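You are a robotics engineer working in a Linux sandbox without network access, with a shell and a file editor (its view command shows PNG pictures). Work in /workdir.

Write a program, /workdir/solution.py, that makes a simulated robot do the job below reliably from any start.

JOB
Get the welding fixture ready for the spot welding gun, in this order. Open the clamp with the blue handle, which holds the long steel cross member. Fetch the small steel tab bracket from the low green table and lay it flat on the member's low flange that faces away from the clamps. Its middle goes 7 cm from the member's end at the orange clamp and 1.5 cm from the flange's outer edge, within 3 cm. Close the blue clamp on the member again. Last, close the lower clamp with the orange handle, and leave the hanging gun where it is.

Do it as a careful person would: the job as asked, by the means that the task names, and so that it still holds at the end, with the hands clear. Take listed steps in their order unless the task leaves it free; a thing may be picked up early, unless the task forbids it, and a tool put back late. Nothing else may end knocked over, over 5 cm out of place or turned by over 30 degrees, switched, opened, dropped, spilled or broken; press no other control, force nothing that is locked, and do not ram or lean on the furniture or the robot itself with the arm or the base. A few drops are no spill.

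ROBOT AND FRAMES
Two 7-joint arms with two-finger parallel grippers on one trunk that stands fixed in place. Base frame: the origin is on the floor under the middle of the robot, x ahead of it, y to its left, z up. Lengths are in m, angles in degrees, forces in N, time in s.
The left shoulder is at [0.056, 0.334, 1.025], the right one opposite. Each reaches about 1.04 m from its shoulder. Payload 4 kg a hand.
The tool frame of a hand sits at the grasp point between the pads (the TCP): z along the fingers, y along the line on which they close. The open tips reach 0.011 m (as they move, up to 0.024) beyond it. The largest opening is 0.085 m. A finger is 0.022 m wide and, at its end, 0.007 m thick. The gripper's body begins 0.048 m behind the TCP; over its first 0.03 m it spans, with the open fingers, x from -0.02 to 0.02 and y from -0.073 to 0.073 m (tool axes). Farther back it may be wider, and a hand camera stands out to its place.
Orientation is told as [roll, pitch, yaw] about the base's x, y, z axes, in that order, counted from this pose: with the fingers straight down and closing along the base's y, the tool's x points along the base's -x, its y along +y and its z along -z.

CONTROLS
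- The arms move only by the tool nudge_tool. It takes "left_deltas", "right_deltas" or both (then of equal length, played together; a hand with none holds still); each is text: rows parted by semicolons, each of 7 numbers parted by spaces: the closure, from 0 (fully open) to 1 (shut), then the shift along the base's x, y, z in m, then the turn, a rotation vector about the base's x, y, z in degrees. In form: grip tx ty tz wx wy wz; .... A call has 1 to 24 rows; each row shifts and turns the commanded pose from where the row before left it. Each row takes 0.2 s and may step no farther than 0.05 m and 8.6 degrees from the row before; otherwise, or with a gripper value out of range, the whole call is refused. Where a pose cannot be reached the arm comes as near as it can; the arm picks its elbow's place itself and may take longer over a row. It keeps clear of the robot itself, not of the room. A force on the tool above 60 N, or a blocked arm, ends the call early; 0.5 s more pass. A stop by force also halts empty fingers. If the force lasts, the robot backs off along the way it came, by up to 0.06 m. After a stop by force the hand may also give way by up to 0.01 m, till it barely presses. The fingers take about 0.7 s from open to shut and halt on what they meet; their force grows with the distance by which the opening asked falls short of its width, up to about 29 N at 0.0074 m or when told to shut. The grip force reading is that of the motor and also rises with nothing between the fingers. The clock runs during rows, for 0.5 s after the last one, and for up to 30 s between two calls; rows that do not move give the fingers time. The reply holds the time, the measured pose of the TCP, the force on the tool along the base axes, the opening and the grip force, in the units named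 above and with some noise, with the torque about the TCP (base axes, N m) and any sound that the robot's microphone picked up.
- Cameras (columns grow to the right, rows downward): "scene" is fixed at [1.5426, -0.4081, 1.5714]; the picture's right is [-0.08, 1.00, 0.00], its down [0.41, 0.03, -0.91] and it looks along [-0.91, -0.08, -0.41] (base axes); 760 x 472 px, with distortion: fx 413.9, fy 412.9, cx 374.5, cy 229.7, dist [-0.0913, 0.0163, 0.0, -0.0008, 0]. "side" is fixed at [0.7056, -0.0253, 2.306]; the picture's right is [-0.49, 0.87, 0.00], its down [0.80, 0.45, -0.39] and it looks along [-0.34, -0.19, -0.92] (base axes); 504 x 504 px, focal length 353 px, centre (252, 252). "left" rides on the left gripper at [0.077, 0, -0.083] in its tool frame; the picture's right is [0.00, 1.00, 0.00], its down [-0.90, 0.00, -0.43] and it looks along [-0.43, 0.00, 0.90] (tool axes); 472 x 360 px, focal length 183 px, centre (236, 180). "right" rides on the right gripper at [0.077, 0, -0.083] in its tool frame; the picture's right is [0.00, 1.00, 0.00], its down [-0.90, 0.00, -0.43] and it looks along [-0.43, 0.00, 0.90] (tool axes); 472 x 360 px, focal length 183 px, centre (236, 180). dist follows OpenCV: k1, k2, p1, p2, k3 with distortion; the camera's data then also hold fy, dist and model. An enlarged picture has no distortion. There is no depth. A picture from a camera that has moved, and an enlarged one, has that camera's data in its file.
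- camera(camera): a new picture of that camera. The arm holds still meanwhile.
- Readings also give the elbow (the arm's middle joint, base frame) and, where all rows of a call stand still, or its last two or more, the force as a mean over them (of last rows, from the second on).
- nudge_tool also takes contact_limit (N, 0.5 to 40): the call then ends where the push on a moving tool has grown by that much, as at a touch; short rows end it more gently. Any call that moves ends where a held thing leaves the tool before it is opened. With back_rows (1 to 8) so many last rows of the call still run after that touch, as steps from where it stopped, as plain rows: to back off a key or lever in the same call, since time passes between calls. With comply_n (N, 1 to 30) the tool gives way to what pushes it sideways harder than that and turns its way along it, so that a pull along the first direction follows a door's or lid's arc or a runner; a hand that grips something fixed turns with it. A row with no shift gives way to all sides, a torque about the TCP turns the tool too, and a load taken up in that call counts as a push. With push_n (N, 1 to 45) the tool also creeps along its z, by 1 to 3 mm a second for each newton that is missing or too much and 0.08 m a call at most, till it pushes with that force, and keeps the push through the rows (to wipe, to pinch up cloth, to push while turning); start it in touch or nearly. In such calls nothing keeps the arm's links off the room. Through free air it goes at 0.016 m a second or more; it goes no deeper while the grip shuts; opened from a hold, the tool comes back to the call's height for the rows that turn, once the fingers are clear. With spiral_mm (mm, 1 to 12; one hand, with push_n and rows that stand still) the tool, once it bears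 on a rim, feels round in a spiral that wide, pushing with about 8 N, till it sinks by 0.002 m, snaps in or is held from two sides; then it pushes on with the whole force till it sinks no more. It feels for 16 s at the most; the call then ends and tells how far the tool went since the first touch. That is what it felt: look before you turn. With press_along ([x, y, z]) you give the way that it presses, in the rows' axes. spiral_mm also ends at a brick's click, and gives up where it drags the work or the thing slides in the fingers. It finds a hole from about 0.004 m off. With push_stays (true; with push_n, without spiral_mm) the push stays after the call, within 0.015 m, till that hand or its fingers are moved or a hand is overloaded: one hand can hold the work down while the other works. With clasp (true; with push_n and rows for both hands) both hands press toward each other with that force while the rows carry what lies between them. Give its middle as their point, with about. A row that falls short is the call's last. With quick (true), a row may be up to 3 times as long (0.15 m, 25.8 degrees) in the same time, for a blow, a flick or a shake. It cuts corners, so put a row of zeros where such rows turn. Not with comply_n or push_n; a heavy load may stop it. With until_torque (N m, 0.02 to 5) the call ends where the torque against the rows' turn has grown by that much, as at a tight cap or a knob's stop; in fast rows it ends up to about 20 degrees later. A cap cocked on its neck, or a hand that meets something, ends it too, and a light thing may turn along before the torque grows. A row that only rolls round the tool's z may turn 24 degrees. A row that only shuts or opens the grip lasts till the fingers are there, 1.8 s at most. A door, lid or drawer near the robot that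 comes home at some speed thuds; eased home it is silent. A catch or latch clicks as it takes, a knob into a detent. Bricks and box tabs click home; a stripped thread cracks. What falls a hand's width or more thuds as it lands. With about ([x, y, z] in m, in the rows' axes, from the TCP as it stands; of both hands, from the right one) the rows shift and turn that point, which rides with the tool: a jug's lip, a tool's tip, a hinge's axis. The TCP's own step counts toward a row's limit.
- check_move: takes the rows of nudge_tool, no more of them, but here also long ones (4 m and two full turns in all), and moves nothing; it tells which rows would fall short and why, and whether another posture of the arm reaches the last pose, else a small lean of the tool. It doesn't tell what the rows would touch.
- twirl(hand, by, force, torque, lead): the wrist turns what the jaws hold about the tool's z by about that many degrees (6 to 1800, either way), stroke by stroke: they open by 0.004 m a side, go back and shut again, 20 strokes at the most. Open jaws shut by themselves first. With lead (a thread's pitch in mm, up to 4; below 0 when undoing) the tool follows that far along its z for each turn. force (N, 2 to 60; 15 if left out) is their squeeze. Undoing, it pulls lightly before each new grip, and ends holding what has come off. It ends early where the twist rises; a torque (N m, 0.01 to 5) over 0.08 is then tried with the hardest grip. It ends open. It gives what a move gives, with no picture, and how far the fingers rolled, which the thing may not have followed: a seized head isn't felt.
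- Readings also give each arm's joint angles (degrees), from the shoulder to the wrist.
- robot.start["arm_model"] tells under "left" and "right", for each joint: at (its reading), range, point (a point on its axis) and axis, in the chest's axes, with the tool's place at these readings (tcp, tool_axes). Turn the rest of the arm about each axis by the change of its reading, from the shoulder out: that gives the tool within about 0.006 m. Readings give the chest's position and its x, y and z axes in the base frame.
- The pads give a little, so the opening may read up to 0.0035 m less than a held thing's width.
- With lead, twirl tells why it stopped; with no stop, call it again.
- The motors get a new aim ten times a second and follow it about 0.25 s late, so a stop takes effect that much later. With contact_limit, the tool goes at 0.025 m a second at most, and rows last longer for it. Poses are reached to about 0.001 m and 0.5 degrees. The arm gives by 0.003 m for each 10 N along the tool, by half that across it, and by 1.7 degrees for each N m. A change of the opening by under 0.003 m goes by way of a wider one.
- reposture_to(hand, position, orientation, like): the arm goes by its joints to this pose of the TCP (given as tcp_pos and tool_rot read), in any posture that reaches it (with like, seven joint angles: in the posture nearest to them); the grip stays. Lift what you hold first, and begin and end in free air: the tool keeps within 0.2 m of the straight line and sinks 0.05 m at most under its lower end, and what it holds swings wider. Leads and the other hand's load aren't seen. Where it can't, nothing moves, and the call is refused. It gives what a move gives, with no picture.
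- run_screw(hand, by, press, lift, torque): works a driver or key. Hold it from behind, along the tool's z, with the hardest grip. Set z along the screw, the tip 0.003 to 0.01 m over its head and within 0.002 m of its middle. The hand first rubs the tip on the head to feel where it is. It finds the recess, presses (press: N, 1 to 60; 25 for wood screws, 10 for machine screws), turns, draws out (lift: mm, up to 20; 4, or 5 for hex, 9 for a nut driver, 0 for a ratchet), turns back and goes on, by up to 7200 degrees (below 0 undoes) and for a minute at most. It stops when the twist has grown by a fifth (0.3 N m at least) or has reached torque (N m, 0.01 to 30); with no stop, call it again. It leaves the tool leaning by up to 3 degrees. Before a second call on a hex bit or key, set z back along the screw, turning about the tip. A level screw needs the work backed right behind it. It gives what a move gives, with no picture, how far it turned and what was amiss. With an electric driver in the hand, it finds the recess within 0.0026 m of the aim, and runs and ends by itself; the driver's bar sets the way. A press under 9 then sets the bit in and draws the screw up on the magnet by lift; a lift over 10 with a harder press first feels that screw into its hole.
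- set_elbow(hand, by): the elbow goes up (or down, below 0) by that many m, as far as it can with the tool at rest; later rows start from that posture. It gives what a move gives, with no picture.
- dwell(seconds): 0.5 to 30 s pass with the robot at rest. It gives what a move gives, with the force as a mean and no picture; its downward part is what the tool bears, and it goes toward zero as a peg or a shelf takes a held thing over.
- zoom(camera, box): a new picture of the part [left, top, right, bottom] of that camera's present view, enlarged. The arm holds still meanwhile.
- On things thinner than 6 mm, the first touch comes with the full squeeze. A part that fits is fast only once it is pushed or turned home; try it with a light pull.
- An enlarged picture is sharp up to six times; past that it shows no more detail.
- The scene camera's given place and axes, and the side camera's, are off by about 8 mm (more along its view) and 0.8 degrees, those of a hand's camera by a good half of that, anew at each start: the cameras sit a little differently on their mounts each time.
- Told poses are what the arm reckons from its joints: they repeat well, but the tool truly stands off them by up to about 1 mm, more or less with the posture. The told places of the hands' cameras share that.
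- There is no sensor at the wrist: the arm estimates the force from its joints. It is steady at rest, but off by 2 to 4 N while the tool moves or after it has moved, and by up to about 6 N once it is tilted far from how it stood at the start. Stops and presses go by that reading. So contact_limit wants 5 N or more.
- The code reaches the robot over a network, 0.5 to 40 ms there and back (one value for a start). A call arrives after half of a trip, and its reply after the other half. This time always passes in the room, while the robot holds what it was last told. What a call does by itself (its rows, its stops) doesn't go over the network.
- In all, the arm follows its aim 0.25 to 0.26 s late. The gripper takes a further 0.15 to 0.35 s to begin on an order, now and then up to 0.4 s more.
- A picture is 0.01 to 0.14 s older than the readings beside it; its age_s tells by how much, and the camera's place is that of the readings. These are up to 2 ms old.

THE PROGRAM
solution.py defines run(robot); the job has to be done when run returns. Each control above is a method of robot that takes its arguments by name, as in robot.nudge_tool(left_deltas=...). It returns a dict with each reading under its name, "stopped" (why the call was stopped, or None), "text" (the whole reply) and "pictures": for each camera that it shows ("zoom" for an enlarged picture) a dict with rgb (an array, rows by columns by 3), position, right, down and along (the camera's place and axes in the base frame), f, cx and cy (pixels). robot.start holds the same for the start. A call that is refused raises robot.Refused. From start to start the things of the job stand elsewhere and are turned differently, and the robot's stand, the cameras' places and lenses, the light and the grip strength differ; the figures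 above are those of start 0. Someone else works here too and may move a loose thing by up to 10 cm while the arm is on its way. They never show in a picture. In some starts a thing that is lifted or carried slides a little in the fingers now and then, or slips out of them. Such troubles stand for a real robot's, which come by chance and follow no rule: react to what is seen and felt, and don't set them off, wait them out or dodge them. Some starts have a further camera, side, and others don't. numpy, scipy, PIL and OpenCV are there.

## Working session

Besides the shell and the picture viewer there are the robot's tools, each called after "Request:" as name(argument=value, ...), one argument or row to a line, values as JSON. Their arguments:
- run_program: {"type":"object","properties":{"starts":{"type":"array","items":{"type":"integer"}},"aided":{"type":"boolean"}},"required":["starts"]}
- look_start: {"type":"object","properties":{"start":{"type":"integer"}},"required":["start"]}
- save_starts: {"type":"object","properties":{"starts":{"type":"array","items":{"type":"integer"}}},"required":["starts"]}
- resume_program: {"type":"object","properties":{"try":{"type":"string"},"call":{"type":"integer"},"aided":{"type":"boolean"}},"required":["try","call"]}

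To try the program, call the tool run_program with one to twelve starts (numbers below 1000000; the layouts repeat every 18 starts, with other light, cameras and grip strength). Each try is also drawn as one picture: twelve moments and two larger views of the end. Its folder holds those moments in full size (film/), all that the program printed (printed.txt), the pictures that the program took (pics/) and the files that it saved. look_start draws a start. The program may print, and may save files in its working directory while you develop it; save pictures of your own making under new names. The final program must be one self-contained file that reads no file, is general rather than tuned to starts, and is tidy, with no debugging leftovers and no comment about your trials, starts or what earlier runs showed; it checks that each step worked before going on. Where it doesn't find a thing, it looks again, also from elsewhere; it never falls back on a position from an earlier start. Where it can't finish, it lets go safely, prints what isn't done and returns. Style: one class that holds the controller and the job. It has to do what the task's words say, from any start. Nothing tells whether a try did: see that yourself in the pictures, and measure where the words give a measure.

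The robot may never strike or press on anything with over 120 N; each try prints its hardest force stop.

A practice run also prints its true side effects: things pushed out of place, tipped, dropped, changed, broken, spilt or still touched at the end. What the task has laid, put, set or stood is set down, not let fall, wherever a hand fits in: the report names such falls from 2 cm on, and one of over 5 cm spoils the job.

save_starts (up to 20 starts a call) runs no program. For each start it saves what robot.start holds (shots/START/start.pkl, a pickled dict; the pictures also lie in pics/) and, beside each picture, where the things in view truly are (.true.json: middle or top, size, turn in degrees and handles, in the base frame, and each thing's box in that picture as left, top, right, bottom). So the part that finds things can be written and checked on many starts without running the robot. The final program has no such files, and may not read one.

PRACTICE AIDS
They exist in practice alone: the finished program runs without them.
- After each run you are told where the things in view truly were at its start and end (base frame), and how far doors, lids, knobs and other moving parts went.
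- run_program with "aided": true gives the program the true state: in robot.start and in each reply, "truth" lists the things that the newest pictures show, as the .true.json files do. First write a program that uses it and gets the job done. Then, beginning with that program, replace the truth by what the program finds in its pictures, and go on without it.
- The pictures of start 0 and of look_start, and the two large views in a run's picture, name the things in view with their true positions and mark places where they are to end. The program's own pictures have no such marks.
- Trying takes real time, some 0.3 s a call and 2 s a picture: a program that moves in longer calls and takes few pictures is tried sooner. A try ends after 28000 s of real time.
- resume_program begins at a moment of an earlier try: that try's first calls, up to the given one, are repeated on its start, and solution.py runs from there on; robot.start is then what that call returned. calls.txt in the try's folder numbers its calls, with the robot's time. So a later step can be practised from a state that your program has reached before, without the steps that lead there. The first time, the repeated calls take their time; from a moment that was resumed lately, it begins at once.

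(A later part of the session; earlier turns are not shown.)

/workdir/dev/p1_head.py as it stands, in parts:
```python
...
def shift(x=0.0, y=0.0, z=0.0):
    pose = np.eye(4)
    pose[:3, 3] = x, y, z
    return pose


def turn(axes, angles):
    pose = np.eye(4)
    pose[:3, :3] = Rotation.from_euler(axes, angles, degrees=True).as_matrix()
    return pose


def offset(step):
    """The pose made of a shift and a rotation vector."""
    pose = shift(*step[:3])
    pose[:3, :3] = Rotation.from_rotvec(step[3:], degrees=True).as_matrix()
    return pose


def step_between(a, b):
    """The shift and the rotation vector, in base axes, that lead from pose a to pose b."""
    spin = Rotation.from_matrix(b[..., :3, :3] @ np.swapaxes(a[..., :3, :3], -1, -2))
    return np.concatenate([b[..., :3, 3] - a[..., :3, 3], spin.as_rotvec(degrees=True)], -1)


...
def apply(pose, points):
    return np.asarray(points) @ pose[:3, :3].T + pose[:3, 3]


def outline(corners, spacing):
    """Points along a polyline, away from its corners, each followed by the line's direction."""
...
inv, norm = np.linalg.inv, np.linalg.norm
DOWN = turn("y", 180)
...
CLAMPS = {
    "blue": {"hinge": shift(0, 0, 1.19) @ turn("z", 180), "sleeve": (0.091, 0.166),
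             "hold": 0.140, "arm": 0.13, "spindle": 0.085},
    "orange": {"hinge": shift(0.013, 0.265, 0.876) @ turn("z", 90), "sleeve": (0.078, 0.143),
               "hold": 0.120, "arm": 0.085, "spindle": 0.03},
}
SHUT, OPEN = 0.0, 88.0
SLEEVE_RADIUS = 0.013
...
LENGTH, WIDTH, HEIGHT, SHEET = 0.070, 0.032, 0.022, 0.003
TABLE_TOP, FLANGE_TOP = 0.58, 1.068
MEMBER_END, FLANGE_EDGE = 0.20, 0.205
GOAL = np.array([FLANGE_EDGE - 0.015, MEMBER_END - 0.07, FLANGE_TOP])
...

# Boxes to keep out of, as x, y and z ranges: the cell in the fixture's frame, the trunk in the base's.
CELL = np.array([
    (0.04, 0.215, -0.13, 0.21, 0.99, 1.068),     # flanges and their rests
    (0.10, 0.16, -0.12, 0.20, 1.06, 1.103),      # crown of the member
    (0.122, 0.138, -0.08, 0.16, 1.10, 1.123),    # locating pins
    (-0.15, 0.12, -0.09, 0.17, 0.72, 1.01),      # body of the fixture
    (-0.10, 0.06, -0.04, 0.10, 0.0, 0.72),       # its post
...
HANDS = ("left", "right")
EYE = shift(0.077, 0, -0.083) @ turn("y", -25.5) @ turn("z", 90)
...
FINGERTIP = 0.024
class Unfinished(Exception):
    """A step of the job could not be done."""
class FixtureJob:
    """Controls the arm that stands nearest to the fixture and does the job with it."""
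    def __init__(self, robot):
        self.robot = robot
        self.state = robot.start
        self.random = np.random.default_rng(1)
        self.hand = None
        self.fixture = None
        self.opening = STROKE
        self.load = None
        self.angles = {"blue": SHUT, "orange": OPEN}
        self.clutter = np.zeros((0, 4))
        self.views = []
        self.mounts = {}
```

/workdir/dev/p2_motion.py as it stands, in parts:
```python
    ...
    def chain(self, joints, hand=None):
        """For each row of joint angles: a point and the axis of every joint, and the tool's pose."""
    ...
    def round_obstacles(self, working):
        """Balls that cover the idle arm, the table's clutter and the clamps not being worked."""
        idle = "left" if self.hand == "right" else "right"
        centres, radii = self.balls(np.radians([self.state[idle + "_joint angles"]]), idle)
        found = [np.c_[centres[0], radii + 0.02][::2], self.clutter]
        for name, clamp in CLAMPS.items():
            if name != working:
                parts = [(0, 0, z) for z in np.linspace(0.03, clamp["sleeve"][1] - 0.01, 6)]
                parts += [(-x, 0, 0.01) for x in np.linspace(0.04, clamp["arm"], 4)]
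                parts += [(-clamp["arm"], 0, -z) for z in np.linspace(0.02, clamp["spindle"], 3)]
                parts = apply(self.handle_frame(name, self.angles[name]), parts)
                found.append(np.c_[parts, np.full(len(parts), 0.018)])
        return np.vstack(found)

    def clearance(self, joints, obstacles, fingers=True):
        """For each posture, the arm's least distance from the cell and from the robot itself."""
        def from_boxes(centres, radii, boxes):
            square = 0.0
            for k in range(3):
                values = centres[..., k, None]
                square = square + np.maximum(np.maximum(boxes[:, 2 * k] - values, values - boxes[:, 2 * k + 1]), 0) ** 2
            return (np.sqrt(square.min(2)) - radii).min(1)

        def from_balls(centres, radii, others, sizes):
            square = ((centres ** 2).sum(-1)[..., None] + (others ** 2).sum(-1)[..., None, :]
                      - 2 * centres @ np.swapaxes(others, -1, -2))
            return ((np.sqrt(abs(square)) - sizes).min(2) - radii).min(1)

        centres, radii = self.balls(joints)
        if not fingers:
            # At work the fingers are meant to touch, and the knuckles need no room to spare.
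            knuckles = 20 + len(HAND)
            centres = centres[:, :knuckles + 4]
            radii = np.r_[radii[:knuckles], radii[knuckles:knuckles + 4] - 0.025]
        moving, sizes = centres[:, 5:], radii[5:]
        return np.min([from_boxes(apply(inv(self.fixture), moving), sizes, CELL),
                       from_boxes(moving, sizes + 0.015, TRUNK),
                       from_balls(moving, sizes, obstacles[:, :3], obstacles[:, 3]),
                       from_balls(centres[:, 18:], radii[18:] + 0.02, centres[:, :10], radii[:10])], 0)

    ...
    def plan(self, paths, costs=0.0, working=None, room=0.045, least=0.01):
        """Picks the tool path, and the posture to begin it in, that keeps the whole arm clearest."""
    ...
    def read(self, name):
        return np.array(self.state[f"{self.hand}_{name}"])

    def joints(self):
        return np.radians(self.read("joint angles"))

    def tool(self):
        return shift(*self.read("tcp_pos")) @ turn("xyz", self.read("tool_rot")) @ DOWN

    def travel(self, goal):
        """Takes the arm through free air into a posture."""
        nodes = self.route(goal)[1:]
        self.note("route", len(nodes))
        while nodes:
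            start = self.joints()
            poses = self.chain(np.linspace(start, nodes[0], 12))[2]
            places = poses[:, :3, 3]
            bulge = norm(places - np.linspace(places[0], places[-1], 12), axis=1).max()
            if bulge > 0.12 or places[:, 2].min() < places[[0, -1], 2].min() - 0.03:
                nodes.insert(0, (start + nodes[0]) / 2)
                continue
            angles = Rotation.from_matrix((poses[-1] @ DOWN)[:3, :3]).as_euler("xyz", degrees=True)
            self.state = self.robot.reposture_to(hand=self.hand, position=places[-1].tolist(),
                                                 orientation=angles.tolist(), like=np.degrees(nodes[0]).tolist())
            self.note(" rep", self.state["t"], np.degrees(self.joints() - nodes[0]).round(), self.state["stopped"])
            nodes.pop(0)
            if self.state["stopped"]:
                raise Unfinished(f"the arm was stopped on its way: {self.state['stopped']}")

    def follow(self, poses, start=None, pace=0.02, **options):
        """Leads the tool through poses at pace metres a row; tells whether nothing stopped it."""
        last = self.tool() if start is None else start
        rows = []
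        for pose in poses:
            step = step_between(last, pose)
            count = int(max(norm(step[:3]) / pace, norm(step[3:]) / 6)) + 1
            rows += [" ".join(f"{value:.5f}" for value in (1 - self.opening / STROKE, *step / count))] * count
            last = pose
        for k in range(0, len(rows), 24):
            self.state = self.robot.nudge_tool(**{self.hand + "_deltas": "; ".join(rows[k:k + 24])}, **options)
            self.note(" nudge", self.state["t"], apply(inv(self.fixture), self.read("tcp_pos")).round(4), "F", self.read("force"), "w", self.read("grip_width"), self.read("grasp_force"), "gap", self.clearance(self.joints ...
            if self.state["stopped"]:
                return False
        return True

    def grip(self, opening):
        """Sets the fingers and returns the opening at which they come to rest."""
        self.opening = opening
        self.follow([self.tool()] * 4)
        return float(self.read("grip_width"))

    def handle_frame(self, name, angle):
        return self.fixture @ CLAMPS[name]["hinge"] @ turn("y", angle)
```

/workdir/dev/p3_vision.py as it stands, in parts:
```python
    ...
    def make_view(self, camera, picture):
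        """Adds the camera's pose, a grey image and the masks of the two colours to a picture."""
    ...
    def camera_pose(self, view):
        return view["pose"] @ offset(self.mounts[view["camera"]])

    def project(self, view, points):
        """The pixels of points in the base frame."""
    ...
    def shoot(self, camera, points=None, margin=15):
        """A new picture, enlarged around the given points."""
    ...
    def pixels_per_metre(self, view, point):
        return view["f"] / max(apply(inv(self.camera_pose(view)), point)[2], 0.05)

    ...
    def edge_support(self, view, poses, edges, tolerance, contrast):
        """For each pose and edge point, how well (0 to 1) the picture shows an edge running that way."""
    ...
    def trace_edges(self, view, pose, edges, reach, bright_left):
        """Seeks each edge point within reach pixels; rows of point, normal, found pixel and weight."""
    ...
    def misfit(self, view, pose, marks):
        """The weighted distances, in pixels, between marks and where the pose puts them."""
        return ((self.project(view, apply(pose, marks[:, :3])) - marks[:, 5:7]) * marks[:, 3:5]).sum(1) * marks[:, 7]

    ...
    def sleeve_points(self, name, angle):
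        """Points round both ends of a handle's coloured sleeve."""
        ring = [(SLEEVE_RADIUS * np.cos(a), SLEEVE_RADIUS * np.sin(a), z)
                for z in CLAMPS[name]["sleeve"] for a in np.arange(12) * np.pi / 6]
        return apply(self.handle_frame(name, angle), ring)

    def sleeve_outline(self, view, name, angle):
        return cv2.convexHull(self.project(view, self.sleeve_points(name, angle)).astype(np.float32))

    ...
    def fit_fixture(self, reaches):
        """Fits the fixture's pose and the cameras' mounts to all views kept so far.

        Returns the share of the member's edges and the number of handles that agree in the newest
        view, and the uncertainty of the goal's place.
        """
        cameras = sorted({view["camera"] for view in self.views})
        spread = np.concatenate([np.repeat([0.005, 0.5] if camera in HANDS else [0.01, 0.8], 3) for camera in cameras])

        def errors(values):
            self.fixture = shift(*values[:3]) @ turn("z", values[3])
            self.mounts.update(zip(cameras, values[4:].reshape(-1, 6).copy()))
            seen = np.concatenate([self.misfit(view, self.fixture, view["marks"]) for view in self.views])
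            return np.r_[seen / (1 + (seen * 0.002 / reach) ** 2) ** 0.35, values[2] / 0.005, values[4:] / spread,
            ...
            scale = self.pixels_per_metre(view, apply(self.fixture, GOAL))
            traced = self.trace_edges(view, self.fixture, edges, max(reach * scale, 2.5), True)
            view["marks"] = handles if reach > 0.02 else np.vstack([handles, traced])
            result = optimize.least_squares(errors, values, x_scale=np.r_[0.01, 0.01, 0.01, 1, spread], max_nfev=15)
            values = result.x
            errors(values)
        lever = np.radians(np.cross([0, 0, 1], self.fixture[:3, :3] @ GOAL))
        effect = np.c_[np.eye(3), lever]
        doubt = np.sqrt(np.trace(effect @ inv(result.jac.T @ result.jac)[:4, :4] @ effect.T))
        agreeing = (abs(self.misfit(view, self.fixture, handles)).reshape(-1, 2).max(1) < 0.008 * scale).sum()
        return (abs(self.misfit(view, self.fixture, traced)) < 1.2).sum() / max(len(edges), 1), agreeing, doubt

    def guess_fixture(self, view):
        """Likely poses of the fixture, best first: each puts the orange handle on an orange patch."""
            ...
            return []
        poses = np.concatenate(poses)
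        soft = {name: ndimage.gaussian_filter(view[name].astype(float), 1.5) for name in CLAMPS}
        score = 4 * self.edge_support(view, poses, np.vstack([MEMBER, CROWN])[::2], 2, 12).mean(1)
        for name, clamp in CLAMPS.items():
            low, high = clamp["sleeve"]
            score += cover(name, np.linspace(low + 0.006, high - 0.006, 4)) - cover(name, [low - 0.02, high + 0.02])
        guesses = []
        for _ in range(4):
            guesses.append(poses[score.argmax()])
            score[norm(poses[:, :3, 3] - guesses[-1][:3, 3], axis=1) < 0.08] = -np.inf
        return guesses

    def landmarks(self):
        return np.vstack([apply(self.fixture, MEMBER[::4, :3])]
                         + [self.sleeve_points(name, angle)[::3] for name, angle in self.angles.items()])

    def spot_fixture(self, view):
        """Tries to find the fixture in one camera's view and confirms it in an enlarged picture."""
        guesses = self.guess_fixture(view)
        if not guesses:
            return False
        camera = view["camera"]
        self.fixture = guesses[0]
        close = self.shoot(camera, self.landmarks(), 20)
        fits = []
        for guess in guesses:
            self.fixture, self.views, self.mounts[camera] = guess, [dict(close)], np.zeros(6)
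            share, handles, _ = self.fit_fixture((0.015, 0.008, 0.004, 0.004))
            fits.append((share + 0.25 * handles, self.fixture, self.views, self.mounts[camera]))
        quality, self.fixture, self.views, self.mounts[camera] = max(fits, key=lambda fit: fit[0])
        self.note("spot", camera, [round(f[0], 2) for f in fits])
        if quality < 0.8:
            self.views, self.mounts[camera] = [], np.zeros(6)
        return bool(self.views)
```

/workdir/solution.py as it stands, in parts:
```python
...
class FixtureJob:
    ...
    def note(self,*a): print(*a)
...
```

```bash
cd /workdir/dev; python3 - <<'E'
s=open('p1_head.py').read()
s=s.replace('''TABLE_TOP, FLANGE_TOP =''','''TAB = shift(LENGTH / 2 - SHEET / 2)
HOLE = np.array([(-0.02 + 0.004 * np.cos(a), 0.004 * np.sin(a), 0, -np.sin(a), np.cos(a), 0)
                 for a in np.arange(12) * np.pi / 6])
TABLE_TOP, FLANGE_TOP =''')
s=s.replace("        self.fixture = None\n","        self.fixture = None\n        self.doubt = 0.0\n")
open('p1_head.py','w').write(s)

s=open('p2_motion.py').read()
s=s.replace("np.full(len(parts), 0.018)","np.full(len(parts), 0.018 + self.doubt)").replace("moving), sizes, CELL)","moving), sizes + self.doubt, CELL)")
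s=s.replace('''            nodes.pop(0)
            if self.state["stopped"]:
                raise Unfinished(f"the arm was stopped on its way: {self.state['stopped']}")
''','''            if self.state["stopped"]:
                return False
            if not 0.08 < abs(self.joints() - nodes[0]).max() < 0.8 * abs(start - nodes[0]).max():
                nodes.pop(0)
        return True
''').replace('''"""Takes the arm through free air into a posture."""''','''"""Takes the arm through free air into a posture; tells whether nothing stopped it."""''')
s=s.replace('''self.state["stopped"], [l for l in self.state["text"].split("\\n") if not l.startswith(("left", "right", "chest", "t:"))])''','''[l for l in self.state["text"].split("\\n") if not l.startswith(("left", "right", "chest", "t:"))])''')
open('p2_motion.py','w').write(s)

s=open('p3_vision.py').read()
s=s.replace('''        Returns the share of the member's edges and the number of handles that agree in the newest
        view, and the uncertainty of the goal's place.
''','''        Returns how well the newest view agrees: the share of the member's edges that it shows
        in their places, plus a quarter for each handle.
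''')
s=s.replace("        doubt = np.sqrt(","        self.doubt = np.sqrt(")
s=s.replace(" / max(len(edges), 1), agreeing, doubt"," / max(len(edges), 1) + 0.25 * agreeing")
s=s.replace("for _ in range(4):\n            guesses","for _ in range(6):\n            guesses").replace("axis=1) < 0.08]","axis=1) < 0.06]")
a=s.index("    def spot_fixture")
s=s[:a]+'''    def add_view(self, view, reaches):
        """Refines the fixture's pose with one more view, unless that view disagrees with it."""
        before = self.fixture, self.doubt, dict(self.mounts), list(self.views)
        self.views.append(view)
        quality = self.fit_fixture(reaches)
        self.note("view", view["camera"], round(quality, 2), round(self.doubt, 4))
        if quality < 0.75:
            self.fixture, self.doubt, self.mounts, self.views = before
        return quality >= 0.75

    def spot_fixture(self, view):
        """Tries to find the fixture in one camera's view and confirms it in an enlarged picture."""
        guesses = self.guess_fixture(view)
        if not guesses:
            return False
        self.fixture = guesses[0]
        close = self.shoot(view["camera"], self.landmarks(), 25)
        fits = []
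        for guess in guesses:
            self.fixture, self.views = guess, [close]
            fits.append((self.fit_fixture((0.02, 0.015) + FINE), self.fixture))
            self.views, self.mounts[view["camera"]] = [], np.zeros(6)
        self.fixture = max(fits, key=lambda fit: fit[0])[1]
        return self.add_view(close, (0.02,) + FINE)

    def scan_for_fixture(self):
        """Looks round with the hands' cameras, turning each wrist where it stands."""
        for self.hand in HANDS:
            way = -np.sign(self.joints()[6]) * (self.chain(self.joints()[None])[1][0, 6] @ self.tool()[:3, 2])
            for _ in range(5):
                if self.spot_fixture(self.shoot(self.hand)):
                    return True
                self.follow([self.tool() @ turn("z", 45 * way)], contact_limit=10)
        return False

    def aim_camera(self, targets, eyes, points, avoid=()):
        """Brings the hand's camera to one of the eyes so that it shows the points clear of the fingers.

        It aims between the targets and prefers a pose unlike the camera poses in avoid.
        """
        view = self.make_view(self.hand, self.robot.start["pictures"][self.hand])
        paths, costs = [], []
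        for eye, roll in itertools.product(apply(self.fixture, eyes), range(0, 360, 20)):
            rays = np.array(targets) - eye
            x, y, z = (rays / norm(rays, axis=1, keepdims=True)).mean(0)
            aim = turn("ZYZ", [np.degrees(np.arctan2(y, x)), np.degrees(np.arctan2(np.hypot(x, y), z)), roll])
            paths.append([shift(*eye) @ aim @ shift(*-EYE[:3, 3])])
            view["pose"] = paths[-1][0] @ EYE
            slopes = (self.project(view, points) - [view["cx"], view["cy"]]) / view["f"]
            hidden = ((abs(slopes[:, 0]) > 1.15) | (abs(slopes[:, 1] + 0.42) > 0.46)).mean()
            novelty = min([120] + [norm(step_between(pose, view["pose"]) * np.repeat([200, 1], 3)) for pose in avoid])
            costs.append(30 * hidden - novelty / 50)
        keep = np.argsort(costs + self.random.uniform(0, 0.01, len(costs)))[:150]
        chosen = self.plan(np.array(paths)[keep], np.array(costs)[keep], least=0.02)
        return chosen is not None and self.travel(chosen[1])

    def view_fixture(self, avoid=()):
        """Moves the hand's camera over the fixture and takes a picture of member and handles."""
        targets = [self.sleeve_points(name, angle).mean(0) for name, angle in self.angles.items()]
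        eyes = list(itertools.product((-0.24, -0.12, 0.0, 0.12), (0.22, 0.32, 0.42), (1.32, 1.42)))
        self.aim_camera(2 * targets + [apply(self.fixture, GOAL)], eyes, self.landmarks(), avoid)
        return self.shoot(self.hand, self.landmarks(), 15 + 1000 * self.doubt)

    def locate_fixture(self):
        """Finds the fixture from afar, chooses the arm, and measures it closely with that hand's camera."""
        pictures = self.robot.start["pictures"]
        fixed = [camera for camera in pictures if camera not in HANDS]
        if not (any(self.spot_fixture(self.make_view(camera, pictures[camera])) for camera in fixed)
                or any(self.spot_fixture(self.shoot(camera)) for camera in fixed) or self.scan_for_fixture()):
            raise Unfinished("no camera shows the fixture")
        for camera in fixed:
            if camera != self.views[0]["camera"]:
                self.add_view(self.shoot(camera, self.landmarks(), 35), (0.04, 0.02) + FINE)
        self.hand = "left" if apply(self.fixture, GOAL)[1] > 0 else "right"
        tried, good = [], 0
        for _ in range(6):
            view = self.view_fixture(tried)
            tried.append(view["pose"])
            good += self.add_view(view, (0.03, 0.015) + FINE)
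            if good >= 3 or good == 2 and self.doubt < 0.0015:
                break
        if good < 2:
            raise Unfinished("the hand's camera does not confirm where the fixture stands")

    def handle_angle(self, view, name):
        """The angle at which a handle's sleeve best covers a patch of its colour, or None."""
        _, labels, stats, _ = cv2.connectedComponentsWithStats(view[name].astype(np.uint8))
        angles = np.arange(SHUT - 4, OPEN + 6, 0.5)
        overlaps = []
        for angle in angles:
            shape = np.clip(self.sleeve_outline(view, name, angle), -4000, 4000)
            inside = cv2.fillConvexPoly(np.zeros(labels.shape, np.uint8), np.int32(shape.round()), 1) > 0
            shared = np.bincount(labels[inside], minlength=len(stats))
            overlaps.append((shared / (stats[:, 4] + inside.sum() - shared))[1:].max(initial=0))
        self.note("angle", name, view["camera"], angles[np.argmax(overlaps)], round(max(overlaps), 2))
        return angles[np.argmax(overlaps)] if max(overlaps) > 0.65 else None

    def measure_handle(self, name):
        """Looks how a handle stands, from where the hand is or else from above the fixture."""
        sweep = np.vstack([self.sleeve_points(name, angle) for angle in np.linspace(SHUT, OPEN, 4)])
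        view = self.shoot(self.hand, sweep)
        tried = []
        while (angle := self.handle_angle(view, name)) is None:
            if len(tried) == 3:
                raise Unfinished(f"the {name} handle cannot be seen")
            tried.append(view["pose"])
            view = self.view_fixture(tried)
        self.angles[name] = float(np.clip(angle, SHUT, OPEN))
        return self.angles[name]

    # ---- Finding the bracket ----

    def bracket_edges(self, view, pose):
        """The rims of the bracket's plate, hole and tab on the faces that are turned to the camera."""
        eye = (inv(pose) @ self.camera_pose(view))[:3, 3]
        x, y, z = LENGTH / 2 - SHEET * (eye[0] < LENGTH / 2), WIDTH / 2, SHEET * (eye[2] > 0)
        plate = outline([(x, y, z), (-LENGTH / 2, y, z), (-LENGTH / 2, -y, z), (x, -y, z), (x, y, z)], 0.006)
        tab = outline([(x, y, z), (x, y, HEIGHT), (x, -y, HEIGHT), (x, -y, z)], 0.006)
        return np.vstack([HOLE + [0, 0, z, 0, 0, 0], plate, tab])

    def fit_bracket(self, view, poses, spread, edges=None, contrast=4):
        """Refines the best of some poses within a spread along its own axes; also gives its edge support."""
        scale = self.pixels_per_metre(view, poses[0][:3, 3])
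        rough = self.bracket_edges(view, poses[0]) if edges is None else edges
        first = poses[self.edge_support(view, poses, rough, max(2, 0.002 * scale), contrast).mean(1).argmax()]
        edges = self.bracket_edges(view, first) if edges is None else edges

        def errors(values):
            seen = self.misfit(view, first @ offset(values * spread), marks)
            return np.r_[seen / (1 + seen ** 2) ** 0.35, values]

        values = np.zeros(6)
        for reach in (0.003, 0.002, 0.0012):
            marks = self.trace_edges(view, first @ offset(values * spread), edges, max(2, reach * scale), False)
            values = optimize.least_squares(errors, values, max_nfev=20).x
        pose = first @ offset(values * spread)
        return pose, self.edge_support(view, pose[None], edges, max(3, 0.001 * scale), contrast).mean()

    def table_map(self, view, image, height):
        """An image redrawn as seen from straight above, for things at one height over the table."""
        pixels = self.project(view, apply(self.fixture, TABLE_GRID + [0, 0, height])).astype(np.float32)
        return cv2.remap(image.astype(np.float32), pixels, None, cv2.INTER_LINEAR)

    def note_clutter(self, view):
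        """Takes the blue parts bin on the table as an obstacle."""
        rim = self.table_map(view, view["blue"], 0.06) > 0.5
        foot = ndimage.binary_dilation(ndimage.binary_fill_holes(self.table_map(view, view["blue"], 0.01) > 0.5), iterations=8)
        places = TABLE_GRID[::6, ::6][ndimage.binary_opening(rim & foot, iterations=2)[::6, ::6]]
        places = apply(self.fixture, places[::len(places) // 80 + 1] + [0, 0, 0.055])
        self.clutter = np.c_[places, np.full(len(places), 0.008)]

    def spot_bracket(self, view):
        """The bracket's pose on the table, sought round each bright patch; None if it is not in view."""
        top = self.table_map(view, view["grey"] * ~view["blue"], 0.005)
        bright = ndimage.gaussian_filter(np.log(top + 30), 4) - ndimage.gaussian_filter(np.log(top + 30), 16)
        peaks = np.argwhere((bright == ndimage.maximum_filter(bright, 13)) & (bright > 0.03))
        around = np.array([shift(x, y) for x, y in itertools.product(np.arange(-0.021, 0.022, 0.003), repeat=2)])
        around = (around[:, None] @ np.array([turn("z", yaw) for yaw in range(0, 360, 6)])).reshape(-1, 4, 4)
        fits = [self.fit_bracket(view, self.fixture @ shift(*TABLE_GRID[tuple(peak)]) @ around, RESTING)
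                for peak in sorted(peaks, key=lambda peak: -bright[tuple(peak)])[:8]]
        pose, support = max(fits, key=lambda fit: fit[1], default=(None, 0))
        self.note("bracket", pose, sorted(round(float(f[1]), 2) for f in fits))
        return pose if support > 0.45 else None

    def find_bracket(self):
        """Looks down on the table, from several places if need be, till the bracket shows."""
        tried = []
        for y in (0.2, 0.2, 0.05, -0.1):
            eyes = list(itertools.product((0.18, 0.24, 0.3), (0.26, 0.32), (0.82, 0.88)))
            area = apply(self.fixture, list(itertools.product((0.17, 0.41), (y - 0.1, y + 0.09), [TABLE_TOP])))
            self.aim_camera(area, eyes, area, tried)
            view = self.shoot(self.hand, area, 25)
            tried.append(view["pose"])
            self.note_clutter(view)
            pose = self.spot_bracket(view)
            if pose is not None:
                return pose
        raise Unfinished("the bracket is not to be found on the table")

    def look_near(self, expected, contrast=4):
        """A close look for the bracket where it is expected to lie; its pose and edge support."""
        corners = list(itertools.product((-0.06, 0.06), (-0.035, 0.035), [0.01]))
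        view = self.shoot(self.hand, apply(expected, corners), 10)
        steps = np.arange(-0.012, 0.013, 0.002)
        poses = [expected @ shift(x, y) @ turn("z", yaw) for x, y, yaw in itertools.product(steps, steps, range(-12, 13, 4))]
        pose, support = self.fit_bracket(view, np.array(poses), RESTING, contrast=contrast)
        self.note("bracket", pose, "near", round(support, 2))
        return pose, support

    def look_in_hand(self):
        """Measures how the bracket sits in the fingers; tells whether it is seen there."""
        held = self.tool() @ self.load
        view = self.shoot(self.hand, apply(held, list(itertools.product((-0.05, 0.05), (-0.03, 0.03), [0]))), 10)
        edges = self.bracket_edges(view, held)
        edges = edges[edges[:, 0] < 0.015]
        poses = [held @ TAB @ shift(0, y, z) @ turn("XY", [roll, sag]) @ inv(TAB) for y, z, roll, sag in itertools.product(
            np.arange(-0.012, 0.013, 0.002), np.arange(-0.012, 0.005, 0.002), range(-30, 31, 5), (-4, 0))]
        pose, support = self.fit_bracket(view, np.array(poses), GRIPPED, edges)
        self.note("bracket", pose, "in hand", round(support, 2), step_between(np.eye(4), inv(held) @ pose).round(4).tolist())
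        if support > 0.45:
            self.load = inv(self.tool()) @ pose
        return support > 0.45

'''
open('p3_vision.py','w').write(s)
s=open('p1_head.py').read()
s=s.replace('''# Boxes to keep''','''TABLE_GRID = np.stack(np.broadcast_arrays(*np.mgrid[0.08:0.52:0.002, -0.3:0.38:0.002], TABLE_TOP), -1)

# How far edges are sought in the last rounds of a fit, and how freely the bracket's pose may give.
FINE = (0.008, 0.004, 0.003)
RESTING = np.array([0.01, 0.01, 0.0005, 0.3, 0.3, 10])
GRIPPED = np.array([0.0005, 0.005, 0.004, 6, 2, 2])

# Boxes to keep''')
open('p1_head.py','w').write(s)
E
cat > p4_job.py <<'E'
    # ---- Working the clamps ----

    def swing_handle(self, name, target):
        """Takes a handle between the pads and leads it along its arc, the last bit by feel."""
        def hold(angle, azimuth, when_shut, when_open, flip):
            lean = np.interp(angle, (SHUT, OPEN), (when_shut, when_open))
            return (self.handle_frame(name, angle) @ shift(z=CLAMPS[name]["hold"])
                    @ turn("ZY", [azimuth, lean]) @ DOWN @ turn("z", flip))

        way = 1 if target == OPEN else -1
        angles = np.linspace(self.angles[name], target - 6 * way, 11)
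        grasps = list(itertools.product((0, -30, 30), (-20, 0, 20, 45, 60, 72, 85), (-60, -45, -30, -15, 5), (0, 180)))
        paths = []
        for grasp in grasps:
            arc = [hold(angle, *grasp) for angle in (*angles, target)]
            paths.append([arc[0] @ shift(z=-back) for back in (0.08, 0.04)] + arc
                         + [arc[-1] @ shift(z=-back) for back in (0.04, 0.08)])
        self.grip(0.06)
        chosen = self.plan(paths, [abs(g[0]) / 50 + abs(g[1] - g[2]) / 100 for g in grasps], name)
        if chosen is None:
            raise Unfinished(f"the arm cannot reach the {name} handle")
        path, grasp = paths[chosen[0]], grasps[chosen[0]]
        self.note("swing", name, grasp)
        if not self.travel(chosen[1]):
            return
        if self.follow(path[2:3], contact_limit=15) and 0.015 < self.grip(0) < 0.035:
            if self.follow(path[3:13], start=path[2], pace=0.01):
                self.follow([hold(target + beyond * way, *grasp) for beyond in (0, 7)],
                            start=path[12], pace=0.002, contact_limit=10)
                self.angles[name] = target
        self.grip(0.06)
        self.follow([self.tool() @ shift(z=-0.08)])

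    def press_home(self, name):
        """Presses a nearly shut handle over its dead centre with the shut fingertips, up to its stop."""
        frame = self.handle_frame(name, SHUT)
        home = frame @ shift(SLEEVE_RADIUS, 0, CLAMPS[name]["sleeve"][1] - 0.016)
        outward = frame[:3, 0]
        stances = list(itertools.product((0, -20, 20), (82, 70, 55, 40), range(0, 360, 90)))
        paths = [[shift(*outward * back) @ home @ turn("ZY", stance[:2]) @ DOWN @ turn("z", stance[2]) @ shift(z=-FINGERTIP)
                  for back in (0.07, 0.035, 0)] for stance in stances]
        self.grip(0)
        chosen = self.plan(paths, [abs(azimuth) / 15 - pitch / 12 for azimuth, pitch, _ in stances], name)
        if chosen is None:
            raise Unfinished(f"the arm cannot press the {name} handle home")
        path = paths[chosen[0]]
        self.note("press", name, stances[chosen[0]])
        if not self.travel(chosen[1]):
            return
        unloaded = self.read("force")
        self.follow(path[2:], pace=0.003, contact_limit=10)
        for _ in range(20):
            before = self.tool()
            free = self.follow([shift(*outward * -0.0025) @ before] * 2)
            push = (self.read("force") - unloaded) @ outward
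            moved, left = (before - self.tool())[:3, 3] @ outward, (self.tool() - path[2])[:3, 3] @ outward
            if not free or push > 45 or push > 18 and moved < 0.0004 and left < 0.005:
                break
        self.follow(path[:1])

    def set_clamp(self, name, target):
        """Works a clamp till its handle is seen at the target."""
        angle = self.angles[name]
        for _ in range(5):
            if target == SHUT and angle < 13:
                self.press_home(name)
            else:
                self.swing_handle(name, target)
            angle = self.measure_handle(name)
            if abs(angle - target) <= (2 if target == SHUT else 8):
                return
        raise Unfinished(f"the {name} handle stays at {angle:.0f} degrees")

    # ---- Moving the bracket ----

    def tab_grasp(self, lean, rock, flip):
        """The tool's pose in the bracket's frame for pinching the tab.

        The hand leans sideways along the tab and rocks back over it. Shutting the fingers
        rocks the bracket up on its heel, so that it is held as if rock were zero.
        """
        return TAB @ turn("y", rock) @ shift(z=0.0095) @ turn("XZ", [lean, 90 + flip]) @ DOWN @ shift(z=-FINGERTIP)

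    def pick_bracket(self, pose):
        """Pinches the bracket's tab and lifts it; tells whether it is in the hand."""
        grasps = list(itertools.product((-25, -20, -15, 15, 20, 25), range(0, 26, 5), (0, 180)))
        paths = [[pose @ self.tab_grasp(*grasp) @ shift(z=-back) for back in (0.06, 0.03, 0)] for grasp in grasps]
        self.grip(0.022)
        chosen = self.plan(paths, [rock / 20 + abs(lean) / 30 for lean, rock, _ in grasps], "bracket")
        if chosen is None:
            raise Unfinished("the arm cannot reach the bracket")
        lean, rock, flip = grasps[chosen[0]]
        self.note("pick", lean, rock, flip)
        if not self.travel(chosen[1]):
            return False
        pose, support = self.look_near(pose)
        if support < 0.45:
            return False
        grasp = pose @ self.tab_grasp(lean, rock, flip)
        self.follow([grasp @ shift(z=-0.03)])
        self.follow([grasp], pace=0.003, contact_limit=8)
        if norm(step_between(self.tool(), grasp)[:3]) < 0.005 and 0.0008 < self.grip(0) < 0.006:
            self.load = inv(self.tab_grasp(lean, 0, flip))
        else:
            self.grip(0.022)
        self.follow([grasp @ shift(z=-0.06)], pace=0.01)
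        return self.holding()

    def holding(self):
        """Tells whether the tab is still between the fingers."""
        if self.load is not None and self.grip(0) < 0.0008:
            self.load = None
        return self.load is not None

    def lay_bracket(self):
        """Carries the bracket to the flange and sets it down; tells whether it got there."""
        def over(spot, beyond, height):
            return self.fixture @ shift(0, beyond, height) @ spot @ inv(self.load)

        spots = [shift(*GOAL) @ turn("z", yaw) for yaw in (90, -90)]
        stages = [(0.14, 0.06), (0.09, 0.06), (0.045, 0.06), (0, 0.06), (0, 0.03), (0, 0)]
        chosen = self.plan([[over(spot, *stage) for stage in stages] for spot in spots], 0, "bracket")
        if chosen is None:
            raise Unfinished("the arm cannot reach the flange")
        spot = spots[chosen[0]]
        self.travel(chosen[1])
        if not self.holding():
            return False
        self.look_in_hand()
        self.follow([over(spot, 0, 0.06), over(spot, 0, 0.04)], pace=0.015)
        self.follow([over(spot, 0, 0.008)], pace=0.004, contact_limit=6) and self.follow([over(spot, 0, -0.008)], pace=0.001, contact_limit=6)
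        self.grip(0.022)
        self.load = None
        self.follow([shift(z=0.06) @ self.tool()], pace=0.01)
        self.look_near(self.fixture @ spot)
        self.follow([shift(*self.fixture[:3, 1] * 0.1) @ self.tool()])
        self.look_near(self.fixture @ spot)
        self.shoot("scene", apply(self.fixture @ spot, [[0, 0, 0]]))
        return True

    def work(self):
        self.locate_fixture()
        self.set_clamp("blue", OPEN)
        for _ in range(5):
            if self.pick_bracket(self.find_bracket()) and self.lay_bracket():
                break
        self.set_clamp("blue", SHUT)
        self.set_clamp("orange", SHUT)
        view = self.view_fixture()
        for name in CLAMPS:
            self.handle_angle(view, name)


def run(robot):
    FixtureJob(robot).work()
E
cat > p9_log.py <<'E'


class _Spy:
    def __init__(s, r):
        s.r = r; s.start = r.start; s.Refused = r.Refused; s.n = 0
        s.T = {t['name']: t for t in r.start.get('truth', [])}
    def __getattr__(s, k):
        def f(**a):
            s.n += 1
            o = getattr(s.r, k)(**a)
            s.T.update({t['name']: t for t in o.get('truth', [])})
            return o
        return f
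def _note(self, *a):
    T = self.robot.T; a = list(a)
    if a[0] == 'bracket' and a[1] is not None:
        P = a[1]; c = apply(P, [0, 0, .011])
        a[1] = (apply(inv(self.fixture), c).round(3), round(float(np.degrees(np.arctan2(P[1, 0], P[0, 0]))), 1), round(float(np.degrees(np.arccos(min(1, P[2, 2])))), 1))
        if 'steel tab bracket' in T:
            t = T['steel tab bracket']; a += ['ERR', ((c - t['centre']) * 1000).round(1), t['yaw'], t['tilt']]
    if a[0] == 'view' and 'blue clamp handle' in T:
        b = T['blue clamp handle']; F = shift(*b['pivot'][:2]) @ turn('z', np.degrees(np.arctan2(b['axis'][1], b['axis'][0])) + 90)
        a += ['ERR', ((apply(inv(F) @ self.fixture, GOAL) - GOAL) * 1000).round(1), step_between(F, self.fixture)[5].round(2), 'mount', (self.mounts[a[1]] * [1e3, 1e3, 1e3, 1, 1, 1]).round(1)]
    if a[0] == 'angle' and T: a += ['TRUE', T.get(a[1] + ' clamp handle', {}).get('now')]
    with open('log.txt', 'a') as f, np.printoptions(suppress=True): print(self.robot.n, *a, file=f)
FixtureJob.note = _note
_run = run
def run(robot):
    _run(_Spy(robot))
E
cat > build.sh <<'E'
cd /workdir/dev; cat p1_head.py p2_motion.py p3_vision.py p4_job.py p9_log.py > ../solution.py; python3 -c "import sys; sys.path.insert(0,'..'); import solution"
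E
sh build.sh; python3 -c "
import sys; sys.path.insert(0,'..')
from solution import *
print(EYE.round(2))"
```

```text
[[ 0.   -0.9  -0.43  0.08]
 [ 1.    0.    0.    0.  ]
 [ 0.   -0.43  0.9  -0.08]
 [ 0.    0.    0.    1.  ]]
```

Request:
run_program(
  starts=[0,3,4],
  aided=true,
)

```text
start 0: the program crashed; ended at 91 s after 38 calls; force stops 0; side effects: bracket is still touched; picture: runs/008_start0/film.png
truly, at the start (base frame, m): blue clamp handle middle [0.451, -0.75, 1.278], turned to -0.0 degrees (shut 0.0, open 88.0); steel tab bracket middle [0.664, -0.513, 0.591], turned 90.0 degrees; weld spot on the fixture's member top [0.638, -0.622, 1.068], turned 90.0 degrees; orange clamp handle middle [0.463, -0.407, 0.88], turned to 88.0 degrees (shut 0.0, open 88.0); rack roller middle [0.625, 0.573, 0.882], turned to 0.0 degrees (shut 0.0, open 360.0); rack roller middle [0.625, 0.67, 0.903], turned to 0.0 degrees (shut 0.0, open 360.0); rack roller middle [0.625, 0.475, 0.861], turned to -2.0 degrees (shut 0.0, open 360.0); blue clamp arm middle [0.539, -0.75, 1.185], turned to -0.2 degrees (shut -3.0, open 91.0); orange clamp arm middle [0.463, -0.488, 0.936], turned to 88.0 degrees (shut -3.0, open 91.0); rack roller middle [0.625, 0.768, 0.924], turned to 0.0 degrees (shut 0.0, open 360.0); steel cross member middle [0.58, -0.71, 1.084], turned 90.0 degrees; rack roller middle [0.625, 0.377, 0.841], turned to -1.9 degrees (shut 0.0, open 360.0)
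truly, at the end (base frame, m): blue clamp handle middle [0.362, -0.75, 1.194], turned to 88.0 degrees (shut 0.0, open 88.0); steel tab bracket middle [0.679, -0.506, 0.652], turned 90.0 degrees; weld spot on the fixture's member top [0.638, -0.622, 1.068], turned 90.0 degrees; orange clamp handle middle [0.463, -0.407, 0.88], turned to 88.0 degrees (shut 0.0, open 88.0); hex nut middle [0.671, -0.686, 0.59], turned 175.0 degrees; hex nut middle [0.723, -0.694, 0.59], turned 107.0 degrees; small blue bin middle [0.708, -0.703, 0.612], turned 128.0 degrees; hex nut middle [0.695, -0.716, 0.59], turned 158.0 degrees; hex nut middle [0.747, -0.724, 0.59], turned 90.0 degrees; hex nut middle [0.718, -0.746, 0.59], turned 141.0 degrees; marker pen middle [0.786, -0.767, 0.59], turned 68.0 degrees; orange clamp arm middle [0.463, -0.488, 0.936], turned to 88.0 degrees (shut -3.0, open 91.0); rack roller middle [0.625, 0.573, 0.882], turned to 0.0 degrees (shut 0.0, open 360.0); rack roller middle [0.625, 0.67, 0.903], turned to 0.0 degrees (shut 0.0, open 360.0); rack roller middle [0.625, 0.475, 0.861], turned to -2.0 degrees (shut 0.0, open 360.0); rack roller middle [0.625, 0.768, 0.924], turned to 0.0 degrees (shut 0.0, open 360.0)
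truly, parts that move: blue clamp handle turns from 0 (shut) to 88 (open) degrees: -0 at the start, -0 to 88 on the way, 88 at the end; orange clamp handle turns from 0 (shut) to 88 (open) degrees: 88 at the start, 88 to 88 on the way, 88 at the end; rack roller turns from 0 (shut) to 360 (open) degrees: 0 at the start, 0 to 0 on the way, 0 at the end; rack roller turns from 0 (shut) to 360 (open) degrees: 0 at the start, 0 to 0 on the way, 0 at the end; rack roller turns from 0 (shut) to 360 (open) degrees: -2 at the start, -2 to -2 on the way, -2 at the end; blue clamp arm turns from -3 (shut) to 91 (open) degrees: -0.2 at the start, -0.2 to 88 on the way, 88 at the end; orange clamp arm turns from -3 (shut) to 91 (open) degrees: 88 at the start, 88 to 88 on the way, 88 at the end; rack roller turns from 0 (shut) to 360 (open) degrees: 0 at the start, 0 to 0 on the way, 0 at the end
Traceback (most recent call last):
  File "solution.py", line 982, in run
    _run(_Spy(robot))
    ~~~~^^^^^^^^^^^^^
  File "solution.py", line 953, in run
    FixtureJob(robot).work()
    ~~~~~~~~~~~~~~~~~~~~~~^^
  File "solution.py", line 943, in work
    if self.pick_bracket(self.find_bracket()) and self.lay_bracket():
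                                                  ~~~~~~~~~~~~~~~~^^
  File "solution.py", line 922, in lay_bracket
    raise Unfinished("the arm cannot reach the flange")
<run_path>.Unfinished: the arm cannot reach the flange

start 3: the program ran to its end; ended at 194 s after 94 calls; force stops 1, the hardest at 60 N; side effects: none; picture: runs/008_start3/film.png
truly, at the start (base frame, m): blue clamp handle middle [0.637, 0.142, 1.278], turned to -0.0 degrees (shut 0.0, open 88.0); steel tab bracket middle [0.742, 0.534, 0.591], turned 135.0 degrees; weld spot on the fixture's member top [0.679, 0.365, 1.068], turned 135.0 degrees; orange clamp handle middle [0.403, 0.393, 0.88], turned to 88.0 degrees (shut 0.0, open 88.0); orange clamp arm middle [0.46, 0.336, 0.936], turned to 88.0 degrees (shut -3.0, open 91.0); steel cross member middle [0.7, 0.262, 1.084], turned 135.0 degrees; blue clamp arm middle [0.699, 0.204, 1.185], turned to -0.2 degrees (shut -3.0, open 91.0)
truly, at the end (base frame, m): blue clamp handle middle [0.637, 0.142, 1.278], turned to -0.0 degrees (shut 0.0, open 88.0); steel tab bracket middle [0.68, 0.367, 1.078], turned 136.0 degrees; weld spot on the fixture's member top [0.679, 0.365, 1.068], turned 135.0 degrees; orange clamp handle middle [0.459, 0.337, 0.954], turned to -0.0 degrees (shut 0.0, open 88.0); blue clamp arm middle [0.699, 0.204, 1.185], turned to -0.2 degrees (shut -3.0, open 91.0); steel cross member middle [0.7, 0.262, 1.084], turned 135.0 degrees
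truly, parts that move: blue clamp handle turns from 0 (shut) to 88 (open) degrees: -0 at the start, -0 to 88 on the way, -0 at the end; orange clamp handle turns from 0 (shut) to 88 (open) degrees: 88 at the start, 0 to 88 on the way, -0 at the end; orange clamp arm turns from -3 (shut) to 91 (open) degrees: 88 at the start, -0.6 to 88 on the way, -0.6 at the end; blue clamp arm turns from -3 (shut) to 91 (open) degrees: -0.2 at the start, -0.2 to 88 on the way, -0.2 at the end; rack roller turns from 0 (shut) to 360 (open) degrees: -1.7 at the start, -1.7 to -1.7 on the way, -1.7 at the end

start 4: the program ran to its end; ended at 201 s after 89 calls; force stops 0; side effects: none; picture: runs/008_start4/film.png
truly, at the start (base frame, m): blue clamp handle middle [0.501, -0.6, 1.278], turned to -0.0 degrees (shut 0.0, open 88.0); steel tab bracket middle [0.796, -0.408, 0.591], turned 90.0 degrees; weld spot on the fixture's member top [0.688, -0.472, 1.068], turned 90.0 degrees; orange clamp handle middle [0.513, -0.257, 0.88], turned to 88.0 degrees (shut 0.0, open 88.0); orange clamp arm middle [0.513, -0.338, 0.936], turned to 88.0 degrees (shut -3.0, open 91.0); steel cross member middle [0.63, -0.56, 1.084], turned 90.0 degrees; blue clamp arm middle [0.589, -0.6, 1.185], turned to -0.2 degrees (shut -3.0, open 91.0)
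truly, at the end (base frame, m): blue clamp handle middle [0.501, -0.6, 1.278], turned to -0.0 degrees (shut 0.0, open 88.0); steel tab bracket middle [0.689, -0.472, 1.078], turned 89.0 degrees; weld spot on the fixture's member top [0.688, -0.472, 1.068], turned 90.0 degrees; orange clamp handle middle [0.513, -0.336, 0.954], turned to 0.0 degrees (shut 0.0, open 88.0); blue clamp arm middle [0.589, -0.6, 1.185], turned to -0.2 degrees (shut -3.0, open 91.0)
truly, parts that move: blue clamp handle turns from 0 (shut) to 88 (open) degrees: -0 at the start, -0 to 88 on the way, -0 at the end; orange clamp handle turns from 0 (shut) to 88 (open) degrees: 88 at the start, -0 to 88 on the way, 0 at the end; orange clamp arm turns from -3 (shut) to 91 (open) degrees: 88 at the start, -0.6 to 88 on the way, -0.6 at the end; blue clamp arm turns from -3 (shut) to 91 (open) degrees: -0.2 at the start, -0.2 to 88 on the way, -0.2 at the end; rack roller turns from 0 (shut) to 360 (open) degrees: -1.7 at the start, -1.7 to -1.7 on the way, -1.7 at the end
```

```bash
cd /workdir; for d in $(ls -d runs/* | tail -3); do echo $d; cat $(find $d -name log.txt) | grep -v -E "^[0-9]+  (rep|nudge)| route | plan " | sed 's/  */ /g; s/array//' | cut -c1-200; done
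```

```text
runs/008_start0
1 view scene 1.31 0.0199 ERR [-5.7 7.2 -0.3] -0.65 mount [-0. -0.9 -0.4 -0.1 -0.3 0.6]
2 view side 1.47 0.0128 ERR [-1.2 3.2 1.6] -0.32 mount [ 1.3 0.5 9.3 -0. 0. 0.5]
4 view right 1.48 0.0073 ERR [-3.2 3.2 2.5] -0.34 mount [ 0.5 -0.7 1.2 -0.1 0.1 0.2]
6 view right 1.48 0.0038 ERR [-2.9 0.8 2.7] -0.39 mount [ 1.2 -0.9 0.7 -0. -0.3 0.2]
8 view right 1.5 0.0027 ERR [-0.7 -0.1 0.3] -0.31 mount [ 3.5 -3.2 2.5 -0.1 -0.5 -0.1]
9 swing blue (0, 60, 5, 0)
18 angle blue right 87.0 0.72 TRUE 88.0
24 bracket (([0.215, 0.237, 0.591]), 89.3, 0.1) [0.22, 0.24, 0.25, 0.25, 0.28, 0.4, 0.41, 0.65] ERR [ 1.2 -0.1 0.2] 90.0 0
25 pick 15 5 180
33 bracket (([0.213, 0.238, 0.591]), 90.1, 0.3) near 0.67 ERR [-1. 1.1 -0. ] 90.0 0
runs/008_start3
1 view scene 1.39 0.0188 ERR [ 6.7 10.5 0.2] -0.05 mount [-0. 0.6 0.3 0.2 -0.2 0.4]
2 view side 1.49 0.0122 ERR [7.8 5.5 0.4] 0.25 mount [-0.9 2.6 -0.5 0.1 -0.2 0.2]
6 view left 1.48 0.0073 ERR [ 4.7 2.4 -0.4] 0.01 mount [-0.6 -0.6 -1.7 0.4 -0.3 -0. ]
9 view left 1.47 0.0039 ERR [ 3.3 -1. -0.5] -0.22 mount [ 1.3 0.2 -2.2 0.2 -0.3 0.1]
12 view left 1.41 0.0016 ERR [ 2.7 -1. -0.2] -0.3 mount [ 2.1 -0. -2.8 0.1 -0.4 0.1]
13 swing blue (0, 72, -30, 180)
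24 angle blue left 88.0 0.75 TRUE 88.0
30 bracket (([0.351, 0.204, 0.591]), 135.2, 0.1) [0.15, 0.16, 0.16, 0.21, 0.26, 0.32, 0.39, 0.66] ERR [ 0.9 0.1 -0.3] 135.0 0
31 pick -15 10 180
33 bracket (([0.352, 0.204, 0.59 ]), 135.1, 0.3) near 0.65 ERR [ 1.8 0.8 -0.8] 135.0 0
42 bracket (([0.19 , 0.27 , 1.138]), 133.7, 0.8) in hand 0.74 [0.0002, 0.0, -0.0009, 0.2807, 0.8484, -1.0565] ERR [ 0.4 1.3 -1.4] 135.0 0
48 bracket (([0.19 , 0.13 , 1.078]), 135.2, 0.3) near 0.66 ERR [ 0.9 1.4 -0. ] 136.0 0
50 bracket (([0.189, 0.131, 1.079]), 135.4, 0.1) near 0.56 ERR [-0.5 1.1 0.4] 136.0 0
52 swing blue (0, 85, -30, 180)
62 angle blue left 3.0 0.81 TRUE 6.7
63 press blue (0, 82, 180)
78 angle blue left -4.0 0.81 TRUE -0.0
79 swing orange (0, 45, -60, 0)
92 angle orange left -0.5 0.84 TRUE -0.0
94 angle blue left 0.0 0.91 TRUE -0.0
94 angle orange left -0.5 0.9 TRUE -0.0
runs/008_start4
1 view scene 1.5 0.0265 ERR [ 29.1 -13.1 -0.8] 0.93 mount [-0. -3.1 -0.9 0.3 -0.3 1.1]
2 view side 1.47 0.0137 ERR [ 9.7 2.5 -0. ] 0.23 mount [-2.9 5.3 1.9 -0.3 -0.2 -0.3]
4 view right 1.48 0.0075 ERR [1. 5.3 0.9] -0.06 mount [ 0.1 -1.6 1.9 0.3 0.1 0.1]
6 view right 1.46 0.0039 ERR [ 0.1 -0.5 0.9] -0.4 mount [-0.1 0. 1.9 -0.1 0.4 0.5]
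9 view right 1.44 0.0023 ERR [ 1.6 -0.8 -0.7] -0.24 mount [ 1.2 -0.5 3. -0.1 0.3 0.3]
10 swing blue (0, 45, -15, 0)
20 angle blue right 86.0 0.8 TRUE 88.0
26 bracket (([0.297, 0.192, 0.591]), 89.9, 0.1) [0.07, 0.2, 0.21, 0.28, 0.34, 0.43, 0.43, 0.63] ERR [ 2.4 -0.8 -0.8] 90.0 0
27 pick -15 20 0
30 bracket (([0.296, 0.191, 0.59 ]), 89.9, 0.4) near 0.62 ERR [ 1.6 -1.8 -1.3] 90.0 0
39 bracket (([0.191, 0.271, 1.141]), 90.8, 3.2) in hand 0.78 [0.0002, -0.0014, 0.0014, -2.4773, 1.9064, 0.8061] ERR [ 1.2 1. -1. ] 90.0 0
45 bracket (([0.189, 0.128, 1.079]), 87.9, 0.2) near 0.59 ERR [ 1.6 -1. -0.1] 89.0 0
47 bracket (([0.189, 0.13 , 1.079]), 88.0, 0.1) near 0.54 ERR [1.8 0.7 0.1] 89.0 0
49 swing blue (0, 45, -15, 0)
58 angle blue right 6.5 0.83 TRUE 6.7
59 press blue (0, 82, 0)
76 angle blue right -3.0 0.76 TRUE -0.0
77 swing orange (0, 45, -60, 180)
86 angle orange right -1.5 0.84 TRUE 0.0
89 angle blue right 0.5 0.87 TRUE -0.0
89 angle orange right -1.0 0.93 TRUE 0.0
```

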